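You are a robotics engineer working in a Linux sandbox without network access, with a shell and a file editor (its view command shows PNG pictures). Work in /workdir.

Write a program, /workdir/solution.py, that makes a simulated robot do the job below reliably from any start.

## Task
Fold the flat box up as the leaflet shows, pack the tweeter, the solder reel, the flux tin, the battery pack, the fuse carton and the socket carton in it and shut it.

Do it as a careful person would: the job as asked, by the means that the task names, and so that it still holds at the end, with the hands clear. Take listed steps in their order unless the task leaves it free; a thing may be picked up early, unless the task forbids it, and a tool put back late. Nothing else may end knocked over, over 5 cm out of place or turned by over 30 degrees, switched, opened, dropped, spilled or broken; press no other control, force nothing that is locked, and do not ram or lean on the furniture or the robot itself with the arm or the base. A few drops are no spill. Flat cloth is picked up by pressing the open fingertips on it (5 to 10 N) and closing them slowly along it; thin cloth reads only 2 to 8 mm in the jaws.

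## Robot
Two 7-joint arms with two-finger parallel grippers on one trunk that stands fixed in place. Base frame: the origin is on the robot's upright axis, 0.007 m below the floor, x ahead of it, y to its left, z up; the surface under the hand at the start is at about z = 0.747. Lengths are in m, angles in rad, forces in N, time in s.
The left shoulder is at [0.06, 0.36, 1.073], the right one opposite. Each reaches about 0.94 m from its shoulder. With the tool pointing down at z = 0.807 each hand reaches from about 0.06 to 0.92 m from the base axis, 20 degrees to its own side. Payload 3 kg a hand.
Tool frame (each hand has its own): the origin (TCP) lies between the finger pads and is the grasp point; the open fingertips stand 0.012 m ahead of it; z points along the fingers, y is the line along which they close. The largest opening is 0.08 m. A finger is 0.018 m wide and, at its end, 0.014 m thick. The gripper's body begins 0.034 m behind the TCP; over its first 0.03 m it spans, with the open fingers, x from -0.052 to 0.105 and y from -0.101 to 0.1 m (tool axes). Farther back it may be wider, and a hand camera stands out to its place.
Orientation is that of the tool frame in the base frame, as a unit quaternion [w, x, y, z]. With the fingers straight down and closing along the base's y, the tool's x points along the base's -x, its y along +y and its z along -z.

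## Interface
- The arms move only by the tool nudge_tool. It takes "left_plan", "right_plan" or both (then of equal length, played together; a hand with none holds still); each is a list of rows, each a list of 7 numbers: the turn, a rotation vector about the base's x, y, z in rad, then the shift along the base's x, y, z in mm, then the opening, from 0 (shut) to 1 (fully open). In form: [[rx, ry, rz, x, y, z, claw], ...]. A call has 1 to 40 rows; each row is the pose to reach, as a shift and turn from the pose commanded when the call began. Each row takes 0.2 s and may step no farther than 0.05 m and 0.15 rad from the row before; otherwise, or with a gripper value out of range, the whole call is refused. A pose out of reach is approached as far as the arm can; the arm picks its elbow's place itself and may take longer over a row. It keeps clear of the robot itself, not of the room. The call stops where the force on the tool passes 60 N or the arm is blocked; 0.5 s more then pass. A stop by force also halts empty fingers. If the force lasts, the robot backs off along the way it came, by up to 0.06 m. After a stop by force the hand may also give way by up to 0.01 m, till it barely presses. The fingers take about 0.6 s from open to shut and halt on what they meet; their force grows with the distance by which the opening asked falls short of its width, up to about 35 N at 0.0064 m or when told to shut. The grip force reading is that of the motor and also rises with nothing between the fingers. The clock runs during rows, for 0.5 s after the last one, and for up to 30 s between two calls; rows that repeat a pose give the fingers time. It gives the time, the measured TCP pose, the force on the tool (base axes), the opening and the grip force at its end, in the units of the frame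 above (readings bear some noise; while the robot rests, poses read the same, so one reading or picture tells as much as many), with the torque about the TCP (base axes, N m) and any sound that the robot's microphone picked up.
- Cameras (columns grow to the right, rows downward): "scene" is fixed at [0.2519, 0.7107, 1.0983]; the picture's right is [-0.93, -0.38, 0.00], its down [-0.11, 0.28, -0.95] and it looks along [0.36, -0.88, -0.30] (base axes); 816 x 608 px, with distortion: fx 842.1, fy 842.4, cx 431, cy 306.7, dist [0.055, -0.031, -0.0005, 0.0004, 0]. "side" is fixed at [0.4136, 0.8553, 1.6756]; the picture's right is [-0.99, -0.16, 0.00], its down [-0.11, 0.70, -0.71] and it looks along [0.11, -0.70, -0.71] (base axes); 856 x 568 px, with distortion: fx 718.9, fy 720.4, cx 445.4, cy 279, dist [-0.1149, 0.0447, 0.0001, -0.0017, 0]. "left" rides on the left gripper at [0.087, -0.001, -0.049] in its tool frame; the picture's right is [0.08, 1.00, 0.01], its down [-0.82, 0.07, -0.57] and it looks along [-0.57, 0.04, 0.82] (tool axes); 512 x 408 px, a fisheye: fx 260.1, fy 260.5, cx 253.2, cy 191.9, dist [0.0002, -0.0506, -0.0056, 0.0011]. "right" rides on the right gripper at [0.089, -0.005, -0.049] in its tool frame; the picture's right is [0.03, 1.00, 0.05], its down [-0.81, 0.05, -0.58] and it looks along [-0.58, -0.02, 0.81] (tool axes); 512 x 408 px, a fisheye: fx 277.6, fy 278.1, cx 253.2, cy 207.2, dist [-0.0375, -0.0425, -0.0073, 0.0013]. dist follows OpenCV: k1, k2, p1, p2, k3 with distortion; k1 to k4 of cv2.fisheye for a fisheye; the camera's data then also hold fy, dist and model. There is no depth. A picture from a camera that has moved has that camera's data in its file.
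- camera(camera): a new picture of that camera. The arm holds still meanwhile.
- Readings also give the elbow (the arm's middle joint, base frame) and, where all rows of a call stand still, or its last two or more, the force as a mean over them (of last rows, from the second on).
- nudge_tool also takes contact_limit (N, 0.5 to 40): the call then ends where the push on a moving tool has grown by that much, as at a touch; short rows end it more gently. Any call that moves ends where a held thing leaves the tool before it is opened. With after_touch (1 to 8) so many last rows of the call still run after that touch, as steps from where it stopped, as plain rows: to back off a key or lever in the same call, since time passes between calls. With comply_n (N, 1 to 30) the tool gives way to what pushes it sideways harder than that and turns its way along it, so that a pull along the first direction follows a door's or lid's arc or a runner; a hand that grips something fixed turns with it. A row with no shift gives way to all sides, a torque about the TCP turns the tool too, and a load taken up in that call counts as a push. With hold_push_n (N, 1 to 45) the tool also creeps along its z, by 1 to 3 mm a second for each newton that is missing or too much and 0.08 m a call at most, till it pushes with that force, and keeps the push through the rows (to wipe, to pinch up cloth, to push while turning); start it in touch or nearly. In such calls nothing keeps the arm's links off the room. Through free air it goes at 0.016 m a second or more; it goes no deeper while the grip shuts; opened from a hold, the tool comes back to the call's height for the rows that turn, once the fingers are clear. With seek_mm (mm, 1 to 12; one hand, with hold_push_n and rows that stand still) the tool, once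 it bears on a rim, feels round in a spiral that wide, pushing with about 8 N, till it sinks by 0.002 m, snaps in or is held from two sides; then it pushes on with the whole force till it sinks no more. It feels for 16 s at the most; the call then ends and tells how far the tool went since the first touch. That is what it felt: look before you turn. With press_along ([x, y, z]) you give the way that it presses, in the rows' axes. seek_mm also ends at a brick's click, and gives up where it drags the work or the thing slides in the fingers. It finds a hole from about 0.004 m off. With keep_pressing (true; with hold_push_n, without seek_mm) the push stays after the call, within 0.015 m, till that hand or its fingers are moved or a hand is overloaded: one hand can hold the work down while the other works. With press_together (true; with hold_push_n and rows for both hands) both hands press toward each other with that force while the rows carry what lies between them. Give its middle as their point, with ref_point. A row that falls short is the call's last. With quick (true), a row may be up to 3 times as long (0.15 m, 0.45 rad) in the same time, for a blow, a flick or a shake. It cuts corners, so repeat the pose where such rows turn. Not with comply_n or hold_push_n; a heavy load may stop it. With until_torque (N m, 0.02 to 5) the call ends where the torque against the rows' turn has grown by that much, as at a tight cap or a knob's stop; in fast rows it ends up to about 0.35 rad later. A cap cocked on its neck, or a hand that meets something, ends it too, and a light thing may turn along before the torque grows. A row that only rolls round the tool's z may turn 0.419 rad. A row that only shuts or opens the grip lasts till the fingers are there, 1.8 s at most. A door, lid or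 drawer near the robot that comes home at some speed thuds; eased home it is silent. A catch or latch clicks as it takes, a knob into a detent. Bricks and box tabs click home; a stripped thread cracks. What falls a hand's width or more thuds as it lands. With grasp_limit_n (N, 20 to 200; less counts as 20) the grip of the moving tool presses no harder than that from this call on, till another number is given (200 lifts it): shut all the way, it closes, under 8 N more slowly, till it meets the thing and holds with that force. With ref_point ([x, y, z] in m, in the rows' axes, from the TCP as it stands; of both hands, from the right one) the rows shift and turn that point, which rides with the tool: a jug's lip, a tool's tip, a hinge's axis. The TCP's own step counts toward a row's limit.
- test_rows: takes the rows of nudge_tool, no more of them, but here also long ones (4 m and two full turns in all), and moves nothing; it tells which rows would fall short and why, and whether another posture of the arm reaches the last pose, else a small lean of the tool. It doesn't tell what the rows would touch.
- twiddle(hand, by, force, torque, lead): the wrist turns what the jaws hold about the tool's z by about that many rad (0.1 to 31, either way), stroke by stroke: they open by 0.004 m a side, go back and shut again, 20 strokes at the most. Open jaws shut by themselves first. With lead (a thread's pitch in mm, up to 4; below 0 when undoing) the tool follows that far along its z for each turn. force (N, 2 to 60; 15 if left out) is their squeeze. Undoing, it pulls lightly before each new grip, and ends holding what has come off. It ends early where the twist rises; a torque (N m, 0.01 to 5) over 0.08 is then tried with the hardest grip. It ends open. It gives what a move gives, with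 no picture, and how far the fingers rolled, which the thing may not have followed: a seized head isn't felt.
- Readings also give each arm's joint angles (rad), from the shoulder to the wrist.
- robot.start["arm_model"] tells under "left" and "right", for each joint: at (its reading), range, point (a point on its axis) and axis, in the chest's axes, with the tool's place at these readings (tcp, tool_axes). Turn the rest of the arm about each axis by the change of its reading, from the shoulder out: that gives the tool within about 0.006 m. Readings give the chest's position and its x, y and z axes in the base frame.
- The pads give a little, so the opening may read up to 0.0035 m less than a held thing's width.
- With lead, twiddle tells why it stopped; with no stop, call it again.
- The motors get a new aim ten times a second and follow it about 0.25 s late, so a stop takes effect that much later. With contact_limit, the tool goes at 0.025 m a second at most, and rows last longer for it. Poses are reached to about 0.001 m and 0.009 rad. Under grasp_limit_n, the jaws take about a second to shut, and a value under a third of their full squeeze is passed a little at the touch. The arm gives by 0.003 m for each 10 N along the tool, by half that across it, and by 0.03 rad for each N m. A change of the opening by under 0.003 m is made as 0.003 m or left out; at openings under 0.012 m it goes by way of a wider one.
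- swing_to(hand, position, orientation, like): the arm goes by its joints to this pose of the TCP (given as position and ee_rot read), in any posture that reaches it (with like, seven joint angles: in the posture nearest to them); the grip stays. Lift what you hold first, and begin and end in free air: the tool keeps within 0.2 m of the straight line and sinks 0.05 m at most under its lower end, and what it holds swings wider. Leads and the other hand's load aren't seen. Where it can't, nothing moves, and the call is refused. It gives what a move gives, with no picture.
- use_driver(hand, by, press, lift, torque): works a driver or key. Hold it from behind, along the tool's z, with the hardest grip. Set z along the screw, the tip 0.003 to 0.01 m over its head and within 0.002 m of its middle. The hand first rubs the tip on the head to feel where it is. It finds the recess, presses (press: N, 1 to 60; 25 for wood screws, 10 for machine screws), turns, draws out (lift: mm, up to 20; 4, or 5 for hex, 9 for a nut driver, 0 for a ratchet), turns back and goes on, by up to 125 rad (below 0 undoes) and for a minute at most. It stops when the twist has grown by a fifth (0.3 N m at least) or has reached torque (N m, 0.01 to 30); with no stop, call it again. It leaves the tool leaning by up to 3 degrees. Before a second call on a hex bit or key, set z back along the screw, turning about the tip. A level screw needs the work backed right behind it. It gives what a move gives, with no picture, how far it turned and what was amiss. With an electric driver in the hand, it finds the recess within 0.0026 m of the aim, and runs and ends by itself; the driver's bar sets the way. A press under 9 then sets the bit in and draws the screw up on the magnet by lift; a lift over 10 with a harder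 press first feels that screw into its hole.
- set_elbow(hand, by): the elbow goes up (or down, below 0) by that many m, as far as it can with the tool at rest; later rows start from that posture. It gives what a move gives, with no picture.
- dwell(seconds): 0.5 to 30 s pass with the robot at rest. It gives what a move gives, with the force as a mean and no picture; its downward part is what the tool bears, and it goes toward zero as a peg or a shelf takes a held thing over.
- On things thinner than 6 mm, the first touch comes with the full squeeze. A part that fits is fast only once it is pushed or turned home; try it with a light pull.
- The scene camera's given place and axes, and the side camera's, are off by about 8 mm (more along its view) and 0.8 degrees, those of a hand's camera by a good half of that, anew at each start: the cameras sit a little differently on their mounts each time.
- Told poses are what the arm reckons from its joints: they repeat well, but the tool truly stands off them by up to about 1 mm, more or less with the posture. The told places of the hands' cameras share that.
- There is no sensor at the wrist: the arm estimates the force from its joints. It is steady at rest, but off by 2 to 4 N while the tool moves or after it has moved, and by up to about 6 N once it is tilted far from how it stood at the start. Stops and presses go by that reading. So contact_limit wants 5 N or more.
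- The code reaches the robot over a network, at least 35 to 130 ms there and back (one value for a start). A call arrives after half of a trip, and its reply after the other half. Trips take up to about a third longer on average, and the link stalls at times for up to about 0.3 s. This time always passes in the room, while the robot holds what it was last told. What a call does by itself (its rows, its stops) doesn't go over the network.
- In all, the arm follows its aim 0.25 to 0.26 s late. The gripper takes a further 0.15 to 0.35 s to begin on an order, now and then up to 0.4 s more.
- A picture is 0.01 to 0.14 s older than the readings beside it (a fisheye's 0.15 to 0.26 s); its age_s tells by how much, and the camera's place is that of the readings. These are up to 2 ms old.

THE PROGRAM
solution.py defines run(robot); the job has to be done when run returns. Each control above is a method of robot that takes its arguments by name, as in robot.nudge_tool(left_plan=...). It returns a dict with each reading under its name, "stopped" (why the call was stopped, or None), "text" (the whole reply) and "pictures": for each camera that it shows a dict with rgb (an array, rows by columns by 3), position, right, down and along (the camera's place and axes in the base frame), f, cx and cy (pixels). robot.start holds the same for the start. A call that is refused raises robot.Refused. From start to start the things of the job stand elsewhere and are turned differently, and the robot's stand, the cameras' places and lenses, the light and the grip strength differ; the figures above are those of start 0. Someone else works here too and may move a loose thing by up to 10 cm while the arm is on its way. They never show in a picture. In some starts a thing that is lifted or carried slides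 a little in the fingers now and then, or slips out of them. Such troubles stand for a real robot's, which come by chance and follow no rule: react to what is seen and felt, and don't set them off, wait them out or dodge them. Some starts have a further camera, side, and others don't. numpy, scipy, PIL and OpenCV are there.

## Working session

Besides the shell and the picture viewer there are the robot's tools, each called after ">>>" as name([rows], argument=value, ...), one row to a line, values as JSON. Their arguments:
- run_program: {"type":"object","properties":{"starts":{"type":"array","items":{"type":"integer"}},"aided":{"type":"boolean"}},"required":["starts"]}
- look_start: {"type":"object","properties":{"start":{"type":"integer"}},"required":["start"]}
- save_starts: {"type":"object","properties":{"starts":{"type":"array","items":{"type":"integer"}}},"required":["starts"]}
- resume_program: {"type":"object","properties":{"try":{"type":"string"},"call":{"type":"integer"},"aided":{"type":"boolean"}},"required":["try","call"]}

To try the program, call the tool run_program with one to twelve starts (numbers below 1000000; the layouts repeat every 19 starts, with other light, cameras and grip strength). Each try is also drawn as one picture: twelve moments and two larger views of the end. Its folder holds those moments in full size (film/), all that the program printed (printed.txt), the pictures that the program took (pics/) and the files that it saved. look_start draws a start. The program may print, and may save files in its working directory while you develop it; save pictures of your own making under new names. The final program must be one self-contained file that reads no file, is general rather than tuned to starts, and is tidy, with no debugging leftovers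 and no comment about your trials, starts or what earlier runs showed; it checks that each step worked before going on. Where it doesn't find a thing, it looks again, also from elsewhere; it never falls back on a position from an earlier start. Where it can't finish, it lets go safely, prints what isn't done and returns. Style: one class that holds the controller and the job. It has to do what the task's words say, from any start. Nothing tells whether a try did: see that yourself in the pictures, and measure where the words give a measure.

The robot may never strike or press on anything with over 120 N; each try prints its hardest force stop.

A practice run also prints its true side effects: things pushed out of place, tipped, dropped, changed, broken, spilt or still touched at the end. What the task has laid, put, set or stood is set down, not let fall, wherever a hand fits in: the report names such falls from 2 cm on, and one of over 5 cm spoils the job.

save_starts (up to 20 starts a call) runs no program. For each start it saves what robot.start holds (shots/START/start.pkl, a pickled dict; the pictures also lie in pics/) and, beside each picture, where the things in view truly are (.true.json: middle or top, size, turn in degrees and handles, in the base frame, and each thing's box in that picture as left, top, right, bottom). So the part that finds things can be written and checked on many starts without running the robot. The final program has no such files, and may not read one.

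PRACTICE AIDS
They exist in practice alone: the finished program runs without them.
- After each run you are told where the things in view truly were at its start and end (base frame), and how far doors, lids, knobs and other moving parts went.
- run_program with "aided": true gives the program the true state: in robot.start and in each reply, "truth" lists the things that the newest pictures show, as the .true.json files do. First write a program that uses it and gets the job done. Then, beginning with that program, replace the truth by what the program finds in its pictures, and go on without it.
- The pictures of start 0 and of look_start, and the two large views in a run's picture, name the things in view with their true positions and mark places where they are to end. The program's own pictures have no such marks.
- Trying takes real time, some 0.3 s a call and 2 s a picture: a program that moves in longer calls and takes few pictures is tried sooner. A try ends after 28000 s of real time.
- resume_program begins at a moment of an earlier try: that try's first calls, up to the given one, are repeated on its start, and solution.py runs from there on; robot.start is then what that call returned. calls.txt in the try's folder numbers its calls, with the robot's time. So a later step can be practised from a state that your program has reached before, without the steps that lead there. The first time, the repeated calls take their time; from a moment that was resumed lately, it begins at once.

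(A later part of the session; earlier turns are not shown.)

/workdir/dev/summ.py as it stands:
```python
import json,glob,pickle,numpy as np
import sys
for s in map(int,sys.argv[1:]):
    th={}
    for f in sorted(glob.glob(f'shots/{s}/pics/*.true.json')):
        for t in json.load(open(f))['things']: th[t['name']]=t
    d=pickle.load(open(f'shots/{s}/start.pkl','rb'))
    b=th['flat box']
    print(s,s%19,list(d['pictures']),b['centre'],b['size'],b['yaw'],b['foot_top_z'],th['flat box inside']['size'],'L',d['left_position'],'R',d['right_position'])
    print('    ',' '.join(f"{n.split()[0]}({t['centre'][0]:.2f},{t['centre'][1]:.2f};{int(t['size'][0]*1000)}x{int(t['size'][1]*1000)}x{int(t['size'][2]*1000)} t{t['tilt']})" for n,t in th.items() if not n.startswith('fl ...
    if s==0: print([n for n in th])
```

```bash
cd /workdir; cat dev/geo.py; cat dev/kin.py; cat dev/tv.py; cat dev/p.sh
```

```text
import cv2
import numpy as np
from scipy import ndimage
from scipy.optimize import least_squares, linear_sum_assignment
from scipy.spatial.transform import Rotation

X, Y, Z = np.eye(3)
HANDS = ('left', 'right')


# ---------------------------------------------------------------- geometry

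def sind(a):
    return np.sin(np.radians(a))


def cosd(a):
    return np.cos(np.radians(a))


def unit(v):
    return v / (np.linalg.norm(v, axis=-1, keepdims=True) + 1e-9)


def turn(axis, degrees=1.0):
    return cv2.Rodrigues(np.asarray(axis, float) * np.radians(degrees))[0]


def axes_of(frame):
    """A frame is (x, y, z, yaw). It is mirrored where need be, so that its x always points to the robot."""
    return turn(Z, frame[3]) * [1 if cosd(frame[3]) < 0 else -1, 1, 1]


def to_base(frame, points):
    return np.asarray(points, float) @ axes_of(frame).T + frame[:3]


def to_frame(frame, points):
    return (np.asarray(points, float) - frame[:3]) @ axes_of(frame)


def lattice(*axes):
    return np.stack(np.meshgrid(*axes, indexing='ij'), -1)


# ---------------------------------------------------------------- the box

def cutting_plan():
    """Each panel's parent and outline in the flat blank; its crease joins the first and last corner."""
    def band(*half):
        return np.array([*half, *[(-x, y) for x, y in half[::-1]]])

    plan = {'floor': (None, band((96.5, -81.5), (96.5, 81.5))),
            'front': ('floor', band((97.5, -81.5), (97.5, -126.5))),
            'top': ('front', band((94, -126.5), (94, -133.6))),
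            'inner': ('top', band((94, -133.6), (92, -177), (70, -177), (70, -179.5), (37, -179.5), (37, -177))),
            'back': ('floor', band((96.5, 81.5), (96.5, 126.5))),
            'lid': ('back', band((93, 126.5), (93, 279.6))),
            'flap': ('lid', band((88.5, 279.6), (76.5, 319)))}
    for s, tag in ((1, '+'), (-1, '-')):
        for name, parent, corners in (
                ('side', 'floor', [(96.5, -78.4), (142, -78.4), (142, 78.4), (96.5, 78.4)]),
                ('front ear', 'side' + tag, [(99.5, -78.4), (99.5, -137.5), (129.5, -137.5), (140.5, -117), (140.5, -78.4)]),
                ('back ear', 'side' + tag, [(99.5, 78.4), (99.5, 132), (129.5, 132), (140.5, 112), (140.5, 78.4)]),
                ('wing', 'lid', [(92, 133), (106, 140), (118, 152), (126, 165), (130, 177), (130, 261.5), (92, 275)])):
            plan[name + tag] = (parent, np.array(corners) * [s, 1])
    return plan


PANELS = cutting_plan()
CARD = 3.0


def edge_marks(corners, spacing=6.0):
    """Points along a panel's outline, in its middle plane, with their outward directions."""
    sense = np.sign(cv2.contourArea(np.float32(corners), oriented=True))
    points, outward = [], []
    for a, b in zip(corners, np.roll(corners, -1, 0)):
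        n = int(np.ceil(np.linalg.norm(b - a) / spacing))
        points += [[*(a + (b - a) * (k + .5) / n), CARD / 2] for k in range(n)]
        outward += [sense * np.cross([*unit(b - a), 0], Z)] * n
    return np.array(points), np.array(outward)


MARKS = {name: edge_marks(corners) for name, (_, corners) in PANELS.items()}
OWNER = np.concatenate([[name] * len(points) for name, (points, _) in MARKS.items()])
CREASES = {name: (np.array([*c[0], CARD / 2]), np.sign(cv2.contourArea(np.float32(c), oriented=True))
                  * np.array([*unit(c[0] - c[-1]), 0])) for name, (_, c) in PANELS.items()}


def folded(angles):
    """The edge marks of the box with these crease angles: places, outward directions, face normals."""
    placed, marks = {None: (np.eye(3), np.zeros(3))}, []
    for name, (parent, _) in PANELS.items():
        R, t = placed[parent]
        pivot, axis = CREASES[name]
        fold = turn(axis, angles.get(name, 0))
        R, t = placed[name] = R @ fold, t + R @ (pivot - fold @ pivot)
        points, outward = MARKS[name]
        marks.append([points @ R.T + t, outward @ R.T, np.tile(R[:, 2], (len(points), 1))])
    return np.concatenate(marks, axis=1)


# ---------------------------------------------------------------- pictures

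def eye(view):
    """The camera's place and axes, corrected for how it sits on its bracket."""
    return view['at'] + view['axes'] @ view['seat'][:3], view['axes'] @ turn(view['seat'][3:])


def project(view, points):
    at, axes = eye(view)
    x, y, z = np.moveaxis((points - at) @ axes, -1, 0)
    r = np.hypot(x, y) + 1e-9
    angle = np.minimum(np.arctan2(r, z), 1.2)
    scale = angle * np.polyval([*view['dist'][::-1], 1], angle ** 2) / r
    return np.stack([x * scale * view['f'] + view['cx'], y * scale * view['fy'] + view['cy']], -1)


def sample(image, pixels):
    pixels = np.float32(pixels)
    return cv2.remap(image, pixels[..., 0], pixels[..., 1], cv2.INTER_LINEAR, borderValue=(np.nan,) * 4)


def make_view(picture, tcp, tool, gap, seat):
    """A hand camera's picture, blanked outside the lens and where the hand itself shows."""
    view = {key: picture[key] for key in ('f', 'fy', 'cx', 'cy', 'dist')}
    view.update(at=np.array(picture['position']) * 1000, seat=seat,
                axes=Rotation.from_matrix(np.column_stack([picture[k] for k in ('right', 'down', 'along')])).as_matrix())
    rgb = cv2.GaussianBlur(np.float32(picture['rgb']), (0, 0), .7)
    clear = np.zeros(rgb.shape[:2], np.uint8)
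    cv2.circle(clear, (round(view['cx']), round(view['cy'])), round(.47 * rgb.shape[1]), 1, -1)
    for s in (1, -1):
        for ys, zs in (((gap / 2 - 6, gap / 2 + 21), (-12, 20)), ((gap / 2 - 6, gap / 2 + 36), (-34, -4)), ((0, 110), (-45, -27))):
            corners = lattice([-10, 14], s * np.linspace(*ys, 4), zs).reshape(-1, 3) @ tool.T + tcp
            cv2.fillConvexPoly(clear, cv2.convexHull(np.int32(project(view, corners))), 0)
    rgb[clear == 0] = np.nan
    view.update(rgb=rgb, grey=rgb.mean(2))
    return view


def outline(view, frame, angles, whole=False):
    """The marks on the box's silhouette: their numbers, face offsets, pixels and outward pixel directions."""
    points, outward, normal = folded(angles)
    facing = (unit(to_frame(frame, eye(view)[0]) - points) * normal).sum(1)
    offset = np.sign(facing)[:, None] * CARD / 2
    points = points + normal * offset
    pixels, ahead, out = project(view, to_base(frame, [points, points + np.cross(normal, outward), points + outward]))
    across = unit((ahead - pixels)[:, ::-1] * [1, -1])
    across *= np.sign((across * (out - pixels)).sum(1))[:, None]
    drawn = pixels - pixels.min(0) + 8
    covered = np.zeros(np.int32(drawn.max(0) + 9)[::-1], np.float32)
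    for name in PANELS:
        cv2.fillPoly(covered, [np.int32(np.round(drawn[OWNER == name]))], 1)
    beyond = sample(covered, drawn[:, None] + across[:, None] * np.array([[2.5], [5]]))
    seen = sample(view['grey'], pixels[:, None] + across[:, None] * np.array([[-4], [4]]))
    keep = np.flatnonzero((beyond.max(1) < .5) & (whole | np.isfinite(seen).all(1)) & (abs(facing) > .15))
    return keep, offset[keep], pixels[keep], across[keep]


def find_edges(view, pixels, across, reach):
    """Along each direction, the offset of the best step from light to dark, and whether there is one."""
    steps = np.arange(-reach - 1, reach + 1.1, .25)
    line = sample(view['grey'], pixels[:, None] + across[:, None] * steps[:, None])
    drop = cv2.GaussianBlur(np.nan_to_num(line[:, :-8] - line[:, 8:]), (7, 1), 0)
    best = (drop * (1 - .4 * (steps[4:-4] / reach) ** 2)).argmax(1)
    rows = np.arange(len(best))
    return steps[best + 4], (drop[rows, best] > .08 * line[rows, best]) & (abs(steps[best + 4]) < reach)


def search_box(views, frame, angles, shifts, turns):
    """The few frames, among these shifts and turns, whose silhouette is lightest inside and darkest outside."""
    points, outward, _ = folded(angles)
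    shifts = lattice(*shifts, [0]).reshape(-1, 1, 3)
    score = np.zeros((len(turns), len(shifts)))
    for view in views:
        keep = outline(view, frame, angles, whole=True)[0][::7]
        for i, by in enumerate(turns):
            inside, outside = (sample(view['grey'], project(view, shifts + to_base(frame + [0, 0, 0, by], marks)))
                               for marks in points[keep] + np.multiply.outer([-10, 10], outward[keep]))
            score[i] += np.nansum(np.clip(np.log((inside + 4) / (outside + 4)), -.3, .5), axis=1)
    return [frame + [*shifts[score[i].argmax(), 0], turns[i]] for i in np.argsort(-score.max(1))[:6]]


def fit_box(views, frame, angles, loose=(), calibrate=False, reaches=(16, 8, 4, 3)):
    """Fits the frame and the loose creases to the pictures; with calibrate, also the height and the cameras' seats."""
    seats = list({id(view['seat']): view['seat'] for view in views}.values()) if calibrate else []
    prior = np.concatenate([frame, [angles[name] for name in loose], np.zeros(6 * len(seats))])
    spread = np.concatenate([[30, 30, 20 if calibrate else .01, 10], [10] * len(loose), [3, 3, 3, .3, .3, .3] * len(seats)])
    state = np.concatenate([prior[:4 + len(loose)], *seats])

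    def unpack(values):
        for seat, part in zip(seats, values[4 + len(loose):].reshape(-1, 6)):
            seat[:] = part
        return values[:4], {**angles, **dict(zip(loose, values[4:]))}

    def misfit(values):
        now, bends = unpack(values)
        points, _, normal = folded(bends)
        errors = [((project(view, to_base(now, points[keep] + normal[keep] * offset)) - goal) * across).sum(1)
                  for view, keep, offset, goal, across in matches]
        errors = np.concatenate([[], *errors]) / (reach / 6)
        return np.concatenate([np.sign(errors) * np.sqrt(np.log1p(errors ** 2)), 2 * (values - prior) / spread])

    for reach in reaches:
        matches = []
        for view in views:
            keep, offset, pixels, across = outline(view, *unpack(state))
            if len(keep):
                shift, ok = find_edges(view, pixels, across, reach)
                matches.append((view, keep[ok], offset[ok], (pixels + across * shift[:, None])[ok], across[ok]))
        state = least_squares(misfit, state, x_scale='jac', ftol=1e-3, max_nfev=12).x
    return unpack(state)


def agreement(views, frame, angles, names=tuple(PANELS)):
    """The share of the named panels' silhouette that lies on an edge in the pictures."""
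    hits = []
    for view in views:
        keep, _, pixels, across = outline(view, frame, angles)
        if len(keep):
            hits += list(find_edges(view, pixels, across, 2)[1][np.isin(OWNER[keep], names)])
    return sum(hits) / max(len(hits), 4)


# ---------------------------------------------------------------- the bench and the parts

CELL = 4.0
CELLS = lattice(np.arange(200, 1060, CELL), np.arange(-800, 720, CELL), [0.0])[:, :, 0]

# hue (None for black), usual size, whether round, share of the height that shows the colour
PARTS = {'tweeter': (None, (42, 42, 19), True, .3),
         'solder reel': (133, (42, 42, 20), True, 1),
         'flux tin': (48, (41, 41, 18), True, .3),
         'battery pack': (221, (52, 30, 16), False, 1),
         'fuse carton': (0, (47, 30, 18), False, 1),
         'socket carton': (23, (48, 32, 20), False, 1)}


def morph(image, operation, cells):
    return cv2.morphologyEx(np.float32(image), operation, cv2.getStructuringElement(cv2.MORPH_ELLIPSE, (cells, cells)))


def colours(view, points):
    """The colours at these points, as shares of the card's white."""
    return np.float32(sample(view['rgb'], project(view, points)) / view['white'])


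def against(rgb, wood):
    """How much lighter than the wood these colours are, and how their tint differs (logarithms)."""
    ratio = np.log((rgb + .02) / (wood + .02))
    return ratio.mean(-1), ratio - ratio.mean(-1, keepdims=True)


def likeness(rgb, hue, wood):
    """How strongly each pixel shows a part's colour."""
    if hue is None:
        light, tint = against(rgb, wood)
        dark = np.clip(.1 - light - np.clip(tint @ [1, 0, -1], -.4, .4), 0, 1.2) / 2
        return np.nan_to_num(dark * np.clip(2 - np.ptp(rgb, axis=-1) / .12, 0, 1))
    h, s, v = cv2.split(cv2.cvtColor(np.nan_to_num(rgb), cv2.COLOR_RGB2HSV))
    floor, width, gain = (np.ptp(wood), 22, 1) if hue < 90 else (.06, 45, 2)
    return gain * np.maximum(s * v - floor, 0) * np.exp(-(((h - hue + 180) % 360 - 180) / width) ** 2)


def find_parts(views, wood, allowed, height):
    """Where the parts are, of those that show as a patch of their colour and size."""
    tops = [colours(view, CELLS + [0, 0, height + 17]) for view in views]
    seen = [morph(np.isfinite(top[..., 0]), cv2.MORPH_ERODE, 13)
            * (300 / np.linalg.norm(CELLS + [0, 0, height] - view['at'], axis=2)) ** 4 for top, view in zip(tops, views)]
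    scores = []
    for name, (hue, *_) in PARTS.items():
        total = 0
        for top, weight in zip(tops, seen):
            patch = morph(likeness(top, hue, wood), cv2.MORPH_CLOSE, {'solder reel': 11, 'battery pack': 7}.get(name, 5))
            total += weight * (morph(patch, cv2.MORPH_OPEN, 5 + 2 * PARTS[name][2]) - morph(patch, cv2.MORPH_OPEN, 19))
        scores.append(cv2.GaussianBlur(total / (sum(seen) + .01), (0, 0), 2.5))
    scores = np.float32(scores)
    if DEBUG: return scores*allowed
    best = scores.max(0)
    rows, cols = np.nonzero((best == morph(best, cv2.MORPH_DILATE, 13)) & (best > .1) & allowed)
    table = scores[:, rows, cols]
    return {list(PARTS)[i]: CELLS[rows[j], cols[j]] + [0, 0, height]
            for i, j in zip(*linear_sum_assignment(-table)) if table[i, j] > .1}


def find_rim(tops, through, heading, offsets, turns, half):
    """The straight line of strongest colour change near a given one: a point on it and its inward heading."""
    def strength(offset, by):
        inward = turn(Z, heading + by)
        line = through + inward[:, 0] * offset + np.outer(np.arange(-half, half, 8), inward[:, 1])
        cells = (line + np.multiply.outer([6, -6], inward[:, :1].T) - CELLS[0, 0])[..., 1::-1] / CELL
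        light, tint = against(*np.concatenate([sample(top, cells) for top in tops], axis=1))
        steps = np.column_stack([light, 4 * tint])[np.isfinite(light)]
        return np.linalg.norm(np.median(steps, axis=0)) if len(steps) > 40 else 0

    offset, by = max(lattice(offsets, turns).reshape(-1, 2), key=lambda line: strength(*line))
    return through + turn(Z, heading + by)[:, 0] * offset, heading + by


def smooth_wood(top, where):
    """The colour that bare wood would have in each cell of this picture."""
    x, y, _ = np.moveaxis(CELLS / 1000, -1, 0)
    where = where & np.isfinite(top[..., 0])
    x, y = np.clip(x, x[where].min(), x[where].max()), np.clip(y, y[where].min(), y[where].max())
    terms, logs = np.stack([x ** 0, x, y, x * x, x * y, y * y], -1), np.log(top + .02)
    fit = np.median(logs[where], axis=0)
    for _ in range(4):
        error = np.linalg.norm(logs - fit, axis=2)
        near = where & (error <= np.percentile(error[where], 75))
        fit = terms @ np.linalg.lstsq(terms[near], logs[near], rcond=None)[0]
    return np.exp(fit) - .02


def chart_bench(views, frame):
    """The wood's colour, the bench's frame at its front right corner, and how high things may stand on each cell."""
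    blank = np.zeros(CELLS.shape[:2], np.uint8)
    marks = (to_base(frame, folded({})[0]) - CELLS[0, 0])[:, 1::-1] / CELL
    for name in PANELS:
        cv2.fillPoly(blank, [np.int32(np.round(marks[OWNER == name]))], 1)
    blank = morph(blank, cv2.MORPH_DILATE, 7) > 0
    tops = [np.where(blank[..., None], np.nan, colours(view, CELLS + [0, 0, frame[2]])) for view in views]

    front, heading = find_rim(tops, 255 * X, 0, np.arange(0, frame[0] - 310, 4), np.arange(-14, 15), 500)
    deep = turn(Z, heading)[:, 0]
    end, _ = find_rim(tops, front + 220 * deep, heading + 90, np.arange(-780, -430, 4), [0], 200)
    bench = np.array([*(end - 220 * deep)[:2], frame[2], heading + 180])
    ahead, beyond, _ = np.moveaxis(to_frame(bench, CELLS), -1, 0)

    open_bench = (ahead < -8) & (beyond < -8) & ~blank
    wood = np.nanmedian(np.array(tops)[:, open_bench & (ahead > -380)], axis=(0, 1))
    even = [top / smooth_wood(top, open_bench & (ahead > -400)) * wood for top in tops]
    top = np.ma.median(np.ma.masked_invalid(even), axis=0).filled(np.nan)
    light, tint = against(top, wood)
    taken = open_bench & (np.hypot(np.maximum(light / .3, -light / .7), np.linalg.norm(tint, axis=2) / .13) > 1)
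    bulky = morph(morph(taken, cv2.MORPH_CLOSE, 3), cv2.MORPH_OPEN, 19)
    bulky = morph(morph(bulky, cv2.MORPH_DILATE, 11) * taken, cv2.MORPH_CLOSE, 15)
    heights = np.where((bulky > 0) | (beyond > 0), 400, 16 * ndimage.binary_opening(taken, np.ones((2, 2))))
    return wood, bench, heights, top
DEBUG=True
import numpy as np, pickle
from scipy.spatial.transform import Rotation as Rot
ST=pickle.load(open('/workdir/shots/0/start.pkl','rb'))
def rodr(a,t):
    K=np.array([[0,-a[2],a[1]],[a[2],0,-a[0]],[-a[1],a[0],0]]); return np.eye(3)+np.sin(t)*K+(1-np.cos(t))*K@K
class Arm:
    def __init__(s,h):
        m=ST['arm_model'][h]; c=np.array([0,0,1.073]); s.h=h
        s.at=np.array(m['at']); s.rng=np.array(m['range']); s.pt=np.array(m['point'])+c; s.ax=np.array(m['axis']); s.ax/=np.linalg.norm(s.ax,axis=1)[:,None]
        s.tcp=np.array(m['tcp'])+c; s.R=Rot.from_matrix(np.array(m['tool_axes']).T).as_matrix()
        W=s.pt[4]; z5=s.ax[4]*np.sign(s.ax[4]@(W-s.pt[3])); y5=-s.ax[5]*np.sign(s.ax[5][1]); tz=s.R[:,2]
        x6=s.pt[6]-W; x6-=tz*(x6@tz); x6/=np.linalg.norm(x6)
        S=[(3,s.pt[3]+y5*.05,.06),(3,s.pt[3]-y5*.05,.06),(4,W-z5*.3,.06),
           (4,W+y5*.055,.055),(4,W+y5*.078,.055),(4,W-z5*.22,.06),(4,W+y5*.05-z5*.18,.05),(4,W+y5*.08-z5*.13,.033),(4,W+y5*.09-z5*.08,.033),
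           (5,W-y5*.0,.055),(5,W+x6*.088-tz*.04,.052),(5,W+x6*.088+tz*.01,.052)]
        T=lambda x,y,z:s.tcp+s.R@np.array([x,y,z])
        S+=[(6,T(0,0,-.135),.047),(6,T(0,.06,-.122),.03)]
        S+=[(6,T(0,y,z),r) for y in(-.075,-.04,0,.04,.075) for z,r in((-.085,.031),(-.058,.026))]
        S+=[(6,T(.094,0,-.059),.02),(6,T(.06,0,-.08),.012),(6,T(0,0,-.02),.018),(6,T(0,0,0),.013)]
        s.sl=np.array([a for a,b,c in S]); s.sp=np.array([b for a,b,c in S]); s.sr=np.array([c for a,b,c in S])
    def fk(s,q):
        R=np.eye(3); t=np.zeros(3); P=[];A=[];Rs=[];ts=[]
        for i in range(7):
            P.append(R@s.pt[i]+t); A.append(R@s.ax[i])
            r=rodr(s.ax[i],q[i]-s.at[i]); t=t+R@(s.pt[i]-r@s.pt[i]); R=R@r; Rs.append(R); ts.append(t)
        s.Rs,s.ts=np.array(Rs),np.array(ts)
        return R@s.tcp+t,R@s.R,np.array(P),np.array(A)
    def spheres(s,q):
        s.fk(q); return np.einsum('nij,nj->ni',s.Rs[s.sl],s.sp)+s.ts[s.sl]
    def step(s,q,p,R,it=6,pull=0.):
        q=q.copy()
        for _ in range(it):
            p0,R0,P,A=s.fk(q); e=np.r_[p-p0,.3*Rot.from_matrix(R@R0.T).as_rotvec()]
            if np.linalg.norm(e)<2e-4: break
            J=np.vstack([np.cross(A,p0-P).T,.3*A.T]); 
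            dq=J.T@np.linalg.solve(J@J.T+1e-4*np.eye(6),e)
            lim=(q+dq<s.rng[:,0])|(q+dq>s.rng[:,1])
            if lim.any(): J[:,lim]=0; dq=J.T@np.linalg.solve(J@J.T+1e-4*np.eye(6),e)
            q=np.clip(q+dq*min(1,.3/np.abs(dq).max()),s.rng[:,0],s.rng[:,1])
        return q,np.linalg.norm(e)
    def line(s,q,p,R):
        p0,R0,_,_=s.fk(q); rv=Rot.from_matrix(R@R0.T).as_rotvec(); n=int(max(np.linalg.norm(p-p0)/.05,np.linalg.norm(rv)/.2))+1
        for k in range(1,n+1): q,e=s.step(q,p0+(p-p0)*k/n,Rot.from_rotvec(rv*k/n).as_matrix()@R0,3 if k<n else 12)
        return q,e
    def margin(s,q): return min((q-s.rng[:,0]).min(),(s.rng[:,1]-q).min())
ARM={h:Arm(h) for h in('left','right')}
def clear(ql,qr,full=False):
    a,b=ARM['left'],ARM['right']; D=np.linalg.norm(a.spheres(ql)[:,None]-b.spheres(qr)[None],axis=2)-a.sr[:,None]-b.sr[None]
    return (D.min(),np.unravel_index(D.argmin(),D.shape)) if full else D.min()
import sys,pickle,glob,json,time,warnings; sys.path.insert(0,'/workdir/dev'); warnings.simplefilter('ignore')
from geo import *
np.set_printoptions(precision=1,suppress=True,linewidth=200)
def truth(n):
    T={}
    for f in glob.glob(f'/workdir/shots/{n}/pics/*.true.json'): T.update({t['name']:t for t in json.load(open(f))['things']})
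    return T
def loadviews(d):
    seat={h:np.zeros(6) for h in HANDS}; V=[]
    for h,pic,r in pickle.load(open(d+'/views.pkl','rb')):
        q=r[h+'_ee_rot']; V.append(make_view(pic,np.array(r[h+'_position'])*1000,Rotation.from_quat([*q[1:],q[0]]).as_matrix(),r[h+'_finger_gap']*1000,seat[h]))
    return V,seat
def tframe(n):
    b=truth(n)['flat box']; return np.array([b['centre'][0]*1000,b['centre'][1]*1000,(b['centre'][2]*1000-1.5+b['foot_top_z'][0]*1000+b['foot_top_z'][1]*1000-3)/3,b['yaw']])
def whiten(V,f):
    P=to_base(f,lattice(np.linspace(-80,80,9),np.linspace(-160,260,20),[3])[:,:,0])
    for v in V: v['white']=np.nanmedian([sample(w['rgb'],project(w,P)) for w in V if w['seat'] is v['seat']],axis=(0,1,2))
def startviews(n):
    r=pickle.load(open(f'/workdir/shots/{n}/start.pkl','rb')); V=[]
    for h in HANDS:
        q=r[h+'_ee_rot']; V.append(make_view(r['pictures'][h],np.array(r[h+'_position'])*1000,Rotation.from_quat([*q[1:],q[0]]).as_matrix(),80,np.zeros(6)))
    return V
SHOTS=sorted(int(d.split('/')[-1]) for d in glob.glob('/workdir/shots/*'))
def sheet(ims,cols,out='a'):
    ims=[np.clip(np.nan_to_num(i),0,255).astype(np.uint8) for i in ims]; ims=[i if i.ndim==3 else np.dstack([i]*3) for i in ims]; ims+=[0*ims[0]]*(-len(ims)%cols)
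    cv2.imwrite(f'/workdir/dev/{out}.png',np.vstack([np.hstack(ims[i:i+cols]) for i in range(0,len(ims),cols)])[:,:,::-1])
#!/bin/bash
# printed text of the newest run, less its last 1900 bytes (the run's reply shows those)
d=$(ls -d /workdir/runs/* | tail -1); head -c -1900 $d/printed.txt
```

View /workdir/start0/pics/000_side.png

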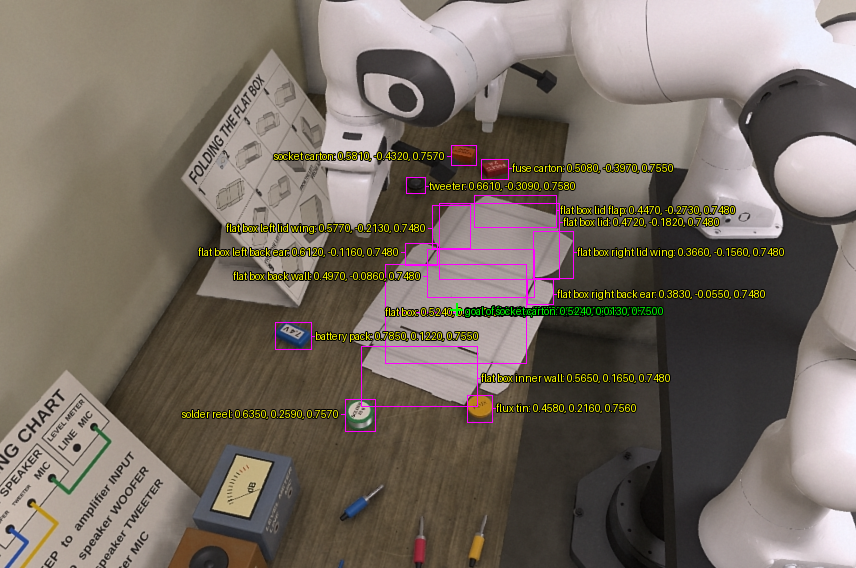

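```bash
cd /workdir; cat solution.py; cat /tmp/t.py; cat dev/cfg.py; python dev/summ.py $(seq 0 18) | cut -c1-260
```

```text
import sys,pickle; sys.path.insert(0,'/workdir/dev')
from steps import *
def run(robot):
    d=Dev(robot,[0,0,.74,180]); out=[]
    for x,y,z,yaw,tilt in((450,300,330,0,15),(600,270,310,25,20),(520,170,280,-65,5)):
        P=lambda s:([-x,-s*y,z],rot('z',s*yaw)@ori(0,-tilt),80)
        d.go(F=[P(1)],B=[P(-1)]); d.wait(.5)
        for h in H: out.append((h,robot.camera(camera=h)['pictures'][h],d.last))
    pickle.dump(out,open('views.pkl','wb'))
import sys; sys.path.insert(0,'/workdir/dev')
from tv import *
ims=[]
def rep(n,V,f,survey):
    whiten(V,f); V=[v for v in V if np.isfinite(v['white']).all()]; t=time.time(); wood,bench,Hh,top=chart_bench(V,f); T=truth(n); t1=time.time()-t
    L=to_frame(bench,CELLS); al=(morph(Hh>100,cv2.MORPH_DILATE,9)==0)&((L[...,0]<-10)|(not survey))&(CELLS[...,0]<950)&(abs(CELLS[...,1])<600)
    S=find_parts(V,wood,al,f[2]); out=[]
    for s,name in zip(S,PARTS):
        d=np.linalg.norm(CELLS[...,:2]-np.array(T[name]['centre'][:2])*1000,axis=2)
        o=np.min([np.linalg.norm(CELLS[...,:2]-np.array(T[m]['centre'][:2])*1000,axis=2) for m in PARTS],0)
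        out.append(f'{s[d<18].max()*100:3.0f}/{s[o>40].max()*100:<3.0f}')
    s=S[0]*(o>40); out.append(CELLS.reshape(-1,3)[s.argmax(),:2])
    if survey or s.max()>.2: print(n,*out,*([bench,round(t1,1),round(time.time()-t,1)] if survey else []))
    ims.append((np.nan_to_num(top)*(200+(Hh>100)[...,None]*[150,0,0]+(L[...,:1]>0)*[0,0,200])+(Hh==16)[...,None]*[0,150,0])[::-1,::-1])
for n in(0,4,8,13,16,18):
    V,seat=loadviews(f'/workdir/runs/048_start{n}'); f0=tframe(n)
    f,a=fit_box(V,f0,{},calibrate=True); rep(n,V,f,1)
for n in SHOTS:
    V=startviews(n); f,a=fit_box(V,tframe(n),{},calibrate=True); rep(n,V,f,0)
sheet([cv2.resize(np.float32(i),None,fx=.9,fy=.9) for i in ims[:6]+ims[7::4]],4)
import sys; sys.path.insert(0,'/workdir/dev')
from kin import *
from lib import *
def segs(h,q):
    p,R,P,A=ARM[h].fk(np.array(q)); t=np.linspace(0,1,15)[:,None]
    return [a+(b-a)*t for a,b in((P[3],P[4]),(P[4],P[6]),(P[6],p))]
HOME={'left':np.array([.1,0,.1,2.2,0,.9,.2]),'right':np.array([.1,0,.1,2.2,0,.9,.2])}
OUT={'left':np.array([-.35,.1,.6,2.2,0,.9,.2]),'right':np.array([-.35,.1,.6,2.2,0,.9,.2])}
def check(F,B,box=(.5,.05,.74,180),home=HOME,tag=''):
    o=np.array(box[:3]); Rb=rot('z',box[3]); hs=('left','right') if Rb[1,1]<0 else('right','left'); q={};err=0
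    for h,(p,R) in zip(hs,(F,B)):
        a=ARM[h]; q[h],e=a.line(home[h],o+Rb@(np.array(p)-R[:,2]*12)/1000,Rb@R); err=max(err,e)
    a,b=ARM['left'],ARM['right']; D=np.linalg.norm(a.spheres(q['left'])[:,None]-b.spheres(q['right'])[None],axis=2)-a.sr[:,None]-b.sr[None]
    r=np.array([np.linalg.norm(u[:,None]-v[None],axis=2).min() for u in segs('left',q['left']) for v in segs('right',q['right'])])*1000
    return dict(hand=round(D[13:,13:].min()*1000),link=round(min(D[:13].min(),D[:,:13].min())*1000),ww=round(r[4]),wf=round(min(r[1],r[3])),jm=round(min(ARM[h].margin(q[h]) for h in hs),2).item(),err=round(err*1000))
0 0 ['scene', 'right', 'left', 'side'] [0.524, 0.015, 0.748] [0.193, 0.163, 0.003] 165.0 [0.747, 0.75] [0.166, 0.126] L [0.617, 0.1545, 1.0855] R [0.5093, -0.2571, 0.9845]
     tweeter(0.66,-0.31;40x40x22 t0) solder(0.64,0.26;43x43x21 t0) flux(0.46,0.22;38x38x18 t0) battery(0.79,0.12;55x32x17 t0) fuse(0.51,-0.40;48x32x17 t0) socket(0.58,-0.43;47x32x20 t0)
['flat box', 'tweeter', 'flat box inside', 'solder reel', 'flux tin', 'battery pack', 'fuse carton', 'socket carton', 'flat box lid flap', 'flat box left lid wing', 'flat box lid', 'flat box back wall', 'flat box left back ear', 'flat box right lid wing', 'fla
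1 1 ['scene', 'right', 'left', 'side'] [0.558, 0.194, 0.75] [0.193, 0.163, 0.003] 145.0 [0.748, 0.751] [0.166, 0.126] L [0.4758, 0.3089, 1.004] R [0.4796, -0.0734, 1.0387]
     tweeter(0.53,-0.25;39x39x20 t0) solder(0.56,0.43;44x44x19 t0) flux(0.45,-0.30;40x40x18 t0) battery(0.38,0.33;49x28x15 t0) fuse(0.64,0.43;45x30x19 t0) socket(0.65,-0.37;50x33x19 t0)
2 2 ['scene', 'right', 'left', 'side'] [0.519, -0.024, 0.74] [0.193, 0.163, 0.003] -169.0 [0.738, 0.741] [0.166, 0.126] L [0.5834, 0.2396, 0.9845] R [0.4972, -0.2237, 1.0716]
     tweeter(0.42,0.28;43x43x22 t0) solder(0.73,0.28;45x45x19 t0) flux(0.61,0.24;39x39x17 t0) battery(0.56,-0.47;54x31x15 t0) fuse(0.74,-0.35;46x30x18 t0) socket(0.70,-0.45;52x35x19 t0) blue(0.61,0.46;14x14x76 t90)
3 3 ['scene', 'right', 'left', 'side'] [0.514, 0.082, 0.746] [0.193, 0.163, 0.003] 175.0 [0.745, 0.748] [0.166, 0.126] L [0.4418, 0.3003, 1.064] R [0.6205, -0.2384, 1.0185]
     tweeter(0.59,0.39;40x40x22 t0) solder(0.49,0.44;41x41x21 t0) flux(0.68,-0.21;39x39x17 t0) battery(0.44,0.36;52x30x16 t0) fuse(0.54,-0.28;50x32x18 t0) socket(0.52,-0.36;46x31x21 t0)
4 4 ['scene', 'right', 'left', 'side'] [0.599, 0.006, 0.748] [0.193, 0.163, 0.003] 143.0 [0.747, 0.75] [0.166, 0.126] L [0.5947, 0.2527, 0.9902] R [0.5658, -0.2427, 1.0816]
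     tweeter(0.52,-0.36;41x41x20 t0) solder(0.69,-0.28;41x41x21 t0) flux(0.51,0.28;44x44x18 t0) battery(0.46,0.17;50x29x17 t0) fuse(0.42,-0.33;46x30x18 t0) socket(0.80,0.26;49x33x21 t0) green(0.57,0.46;14x14x76 t90) yellow(0.46,0.45;14x14x76 t90)
5 5 ['scene', 'right', 'left', 'side'] [0.532, 0.061, 0.736] [0.193, 0.163, 0.003] -176.0 [0.735, 0.738] [0.166, 0.126] L [0.4859, 0.3002, 1.0701] R [0.6225, -0.2184, 0.997]
     tweeter(0.59,0.36;39x39x21 t0) solder(0.68,-0.21;43x43x21 t0) flux(0.50,0.29;38x38x19 t0) battery(0.39,-0.28;54x31x15 t0) fuse(0.61,0.29;49x32x18 t0) socket(0.55,-0.31;51x34x19 t0)
6 6 ['scene', 'right', 'left', 'side'] [0.477, -0.091, 0.751] [0.193, 0.163, 0.003] 160.0 [0.75, 0.753] [0.166, 0.126] L [0.4813, 0.0574, 1.0099] R [0.4534, -0.3443, 1.0164]
     tweeter(0.52,-0.49;44x44x22 t0) solder(0.52,0.14;41x41x19 t0) flux(0.35,-0.45;40x40x17 t0) battery(0.66,0.14;54x31x16 t0) fuse(0.47,0.29;44x29x18 t0) socket(0.63,-0.31;51x34x20 t0)
7 7 ['scene', 'right', 'left', 'side'] [0.509, 0.093, 0.742] [0.193, 0.163, 0.003] 161.0 [0.741, 0.744] [0.166, 0.126] L [0.6077, 0.3187, 1.0327] R [0.5498, -0.1856, 1.0353]
     tweeter(0.61,0.30;42x42x22 t0) solder(0.61,-0.34;45x45x20 t0) flux(0.41,0.28;44x44x17 t0) battery(0.53,-0.41;52x30x17 t0) fuse(0.49,-0.34;46x30x18 t0) socket(0.59,0.40;48x32x21 t0)
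8 8 ['scene', 'right', 'left', 'side'] [0.703, -0.104, 0.742] [0.193, 0.163, 0.003] 169.0 [0.741, 0.744] [0.166, 0.126] L [0.6029, 0.1375, 0.9899] R [0.5562, -0.3051, 0.9874]
     tweeter(0.63,0.23;44x44x23 t0) solder(0.51,-0.14;42x42x19 t0) flux(0.81,0.16;43x43x18 t0) battery(0.54,0.02;51x30x17 t0) fuse(0.91,-0.40;43x28x19 t0) socket(0.65,-0.46;50x33x20 t0)
9 9 ['scene', 'right', 'left', 'side'] [0.527, 0.016, 0.74] [0.193, 0.163, 0.003] -160.0 [0.738, 0.741] [0.166, 0.126] L [0.5877, 0.2367, 1.0149] R [0.4602, -0.2379, 1.053]
     tweeter(0.58,0.39;45x45x21 t0) solder(0.45,0.22;44x44x19 t0) flux(0.43,-0.26;43x43x19 t0) battery(0.40,0.44;54x31x16 t0) fuse(0.64,-0.40;45x29x18 t0) socket(0.51,-0.43;52x34x19 t0) leaflet(0.83,0.10;420x193x265 t0)
10 10 ['scene', 'right', 'left', 'side'] [0.612, -0.056, 0.748] [0.193, 0.163, 0.003] 171.0 [0.746, 0.749] [0.166, 0.126] L [0.6335, 0.1373, 1.0397] R [0.5316, -0.2839, 1.0568]
     tweeter(0.63,0.29;43x43x20 t0) solder(0.56,0.18;42x42x21 t0) flux(0.72,0.24;41x41x17 t0) battery(0.44,-0.16;55x31x16 t0) fuse(0.49,-0.46;44x28x17 t0) socket(0.76,-0.43;49x32x20 t0)
11 11 ['scene', 'right', 'left', 'side'] [0.539, -0.021, 0.734] [0.193, 0.163, 0.003] 167.0 [0.732, 0.735] [0.166, 0.126] L [0.5449, 0.153, 1.0672] R [0.5474, -0.246, 1.0609]
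     tweeter(0.66,0.20;45x45x20 t0) solder(0.59,0.19;42x42x20 t0) flux(0.56,0.26;43x43x19 t0) battery(0.67,-0.24;53x31x15 t0) fuse(0.35,-0.33;43x28x18 t0) socket(0.59,-0.46;48x32x19 t0)
12 12 ['scene', 'right', 'left', 'side'] [0.527, -0.051, 0.741] [0.193, 0.163, 0.003] 174.0 [0.739, 0.742] [0.166, 0.126] L [0.4781, 0.0795, 1.072] R [0.6007, -0.3441, 1.0283]
     tweeter(0.69,-0.34;42x42x22 t0) solder(0.40,-0.42;40x40x19 t0) flux(0.44,0.27;42x42x19 t0) battery(0.52,-0.44;48x28x17 t0) fuse(0.71,0.14;43x28x18 t0) socket(0.50,0.16;48x32x20 t0)
13 13 ['scene', 'right', 'left', 'side'] [0.555, 0.038, 0.732] [0.193, 0.163, 0.003] -12.0 [0.73, 0.733] [0.166, 0.126] L [0.5213, 0.2942, 1.0416] R [0.6362, -0.2657, 1.0103]
     tweeter(0.69,-0.28;39x39x22 t0) solder(0.80,0.33;41x41x20 t0) flux(0.44,0.28;39x39x18 t0) battery(0.51,0.42;49x28x17 t0) fuse(0.56,-0.33;45x29x18 t0) socket(0.64,-0.42;49x33x20 t0)
14 14 ['scene', 'right', 'left', 'side'] [0.672, -0.007, 0.744] [0.193, 0.163, 0.003] -180.0 [0.742, 0.745] [0.166, 0.126] L [0.5684, 0.1676, 1.0219] R [0.4881, -0.2085, 1.022]
     tweeter(0.49,0.07;42x42x21 t0) solder(0.52,-0.25;40x40x19 t0) flux(0.53,-0.44;41x41x17 t0) battery(0.68,0.28;49x28x16 t0) fuse(0.58,0.30;46x30x18 t0) socket(0.79,-0.33;45x30x21 t0)
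15 15 ['scene', 'right', 'left', 'side'] [0.625, -0.066, 0.749] [0.193, 0.163, 0.003] -172.0 [0.747, 0.75] [0.166, 0.126] L [0.6829, 0.1418, 1.0101] R [0.6162, -0.319, 1.0529]
     tweeter(0.51,0.23;43x43x20 t0) solder(0.69,-0.44;42x42x21 t0) flux(0.76,0.14;41x41x17 t0) battery(0.55,-0.49;55x32x17 t0) fuse(0.66,0.27;47x31x17 t0) socket(0.50,-0.30;49x33x19 t0)
16 16 ['scene', 'right', 'left', 'side'] [0.563, 0.021, 0.742] [0.193, 0.163, 0.003] -173.0 [0.74, 0.743] [0.166, 0.126] L [0.5775, 0.1909, 1.0249] R [0.5587, -0.3142, 0.9909]
     tweeter(0.63,-0.32;40x40x23 t0) solder(0.48,0.33;44x44x20 t0) flux(0.56,-0.40;41x41x18 t0) battery(0.65,-0.41;56x32x15 t0) fuse(0.58,0.41;46x30x17 t0) socket(0.41,0.27;47x31x20 t0)
17 17 ['scene', 'right', 'left', 'side'] [0.537, 0.028, 0.733] [0.193, 0.163, 0.003] -178.0 [0.731, 0.734] [0.166, 0.126] L [0.6112, 0.2269, 1.0401] R [0.617, -0.2971, 0.9627]
     tweeter(0.38,-0.39;41x41x21 t0) solder(0.48,0.30;43x43x20 t0) flux(0.77,0.23;40x40x19 t0) battery(0.62,-0.36;50x29x16 t0) fuse(0.40,-0.22;47x30x19 t0) socket(0.69,0.33;46x31x22 t0)
18 18 ['scene', 'right', 'left', 'side'] [0.567, 0.058, 0.739] [0.193, 0.163, 0.003] 137.0 [0.737, 0.74] [0.166, 0.126] L [0.6185, 0.3063, 1.0651] R [0.5854, -0.2461, 1.0217]
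     tweeter(0.49,0.31;39x39x21 t0) solder(0.66,-0.33;45x45x20 t0) flux(0.74,-0.34;41x41x18 t0) battery(0.76,0.31;53x31x15 t0) fuse(0.66,0.33;49x32x18 t0) socket(0.49,-0.38;51x34x21 t0) blue(0.56,0.42;14x14x76 t90)
```

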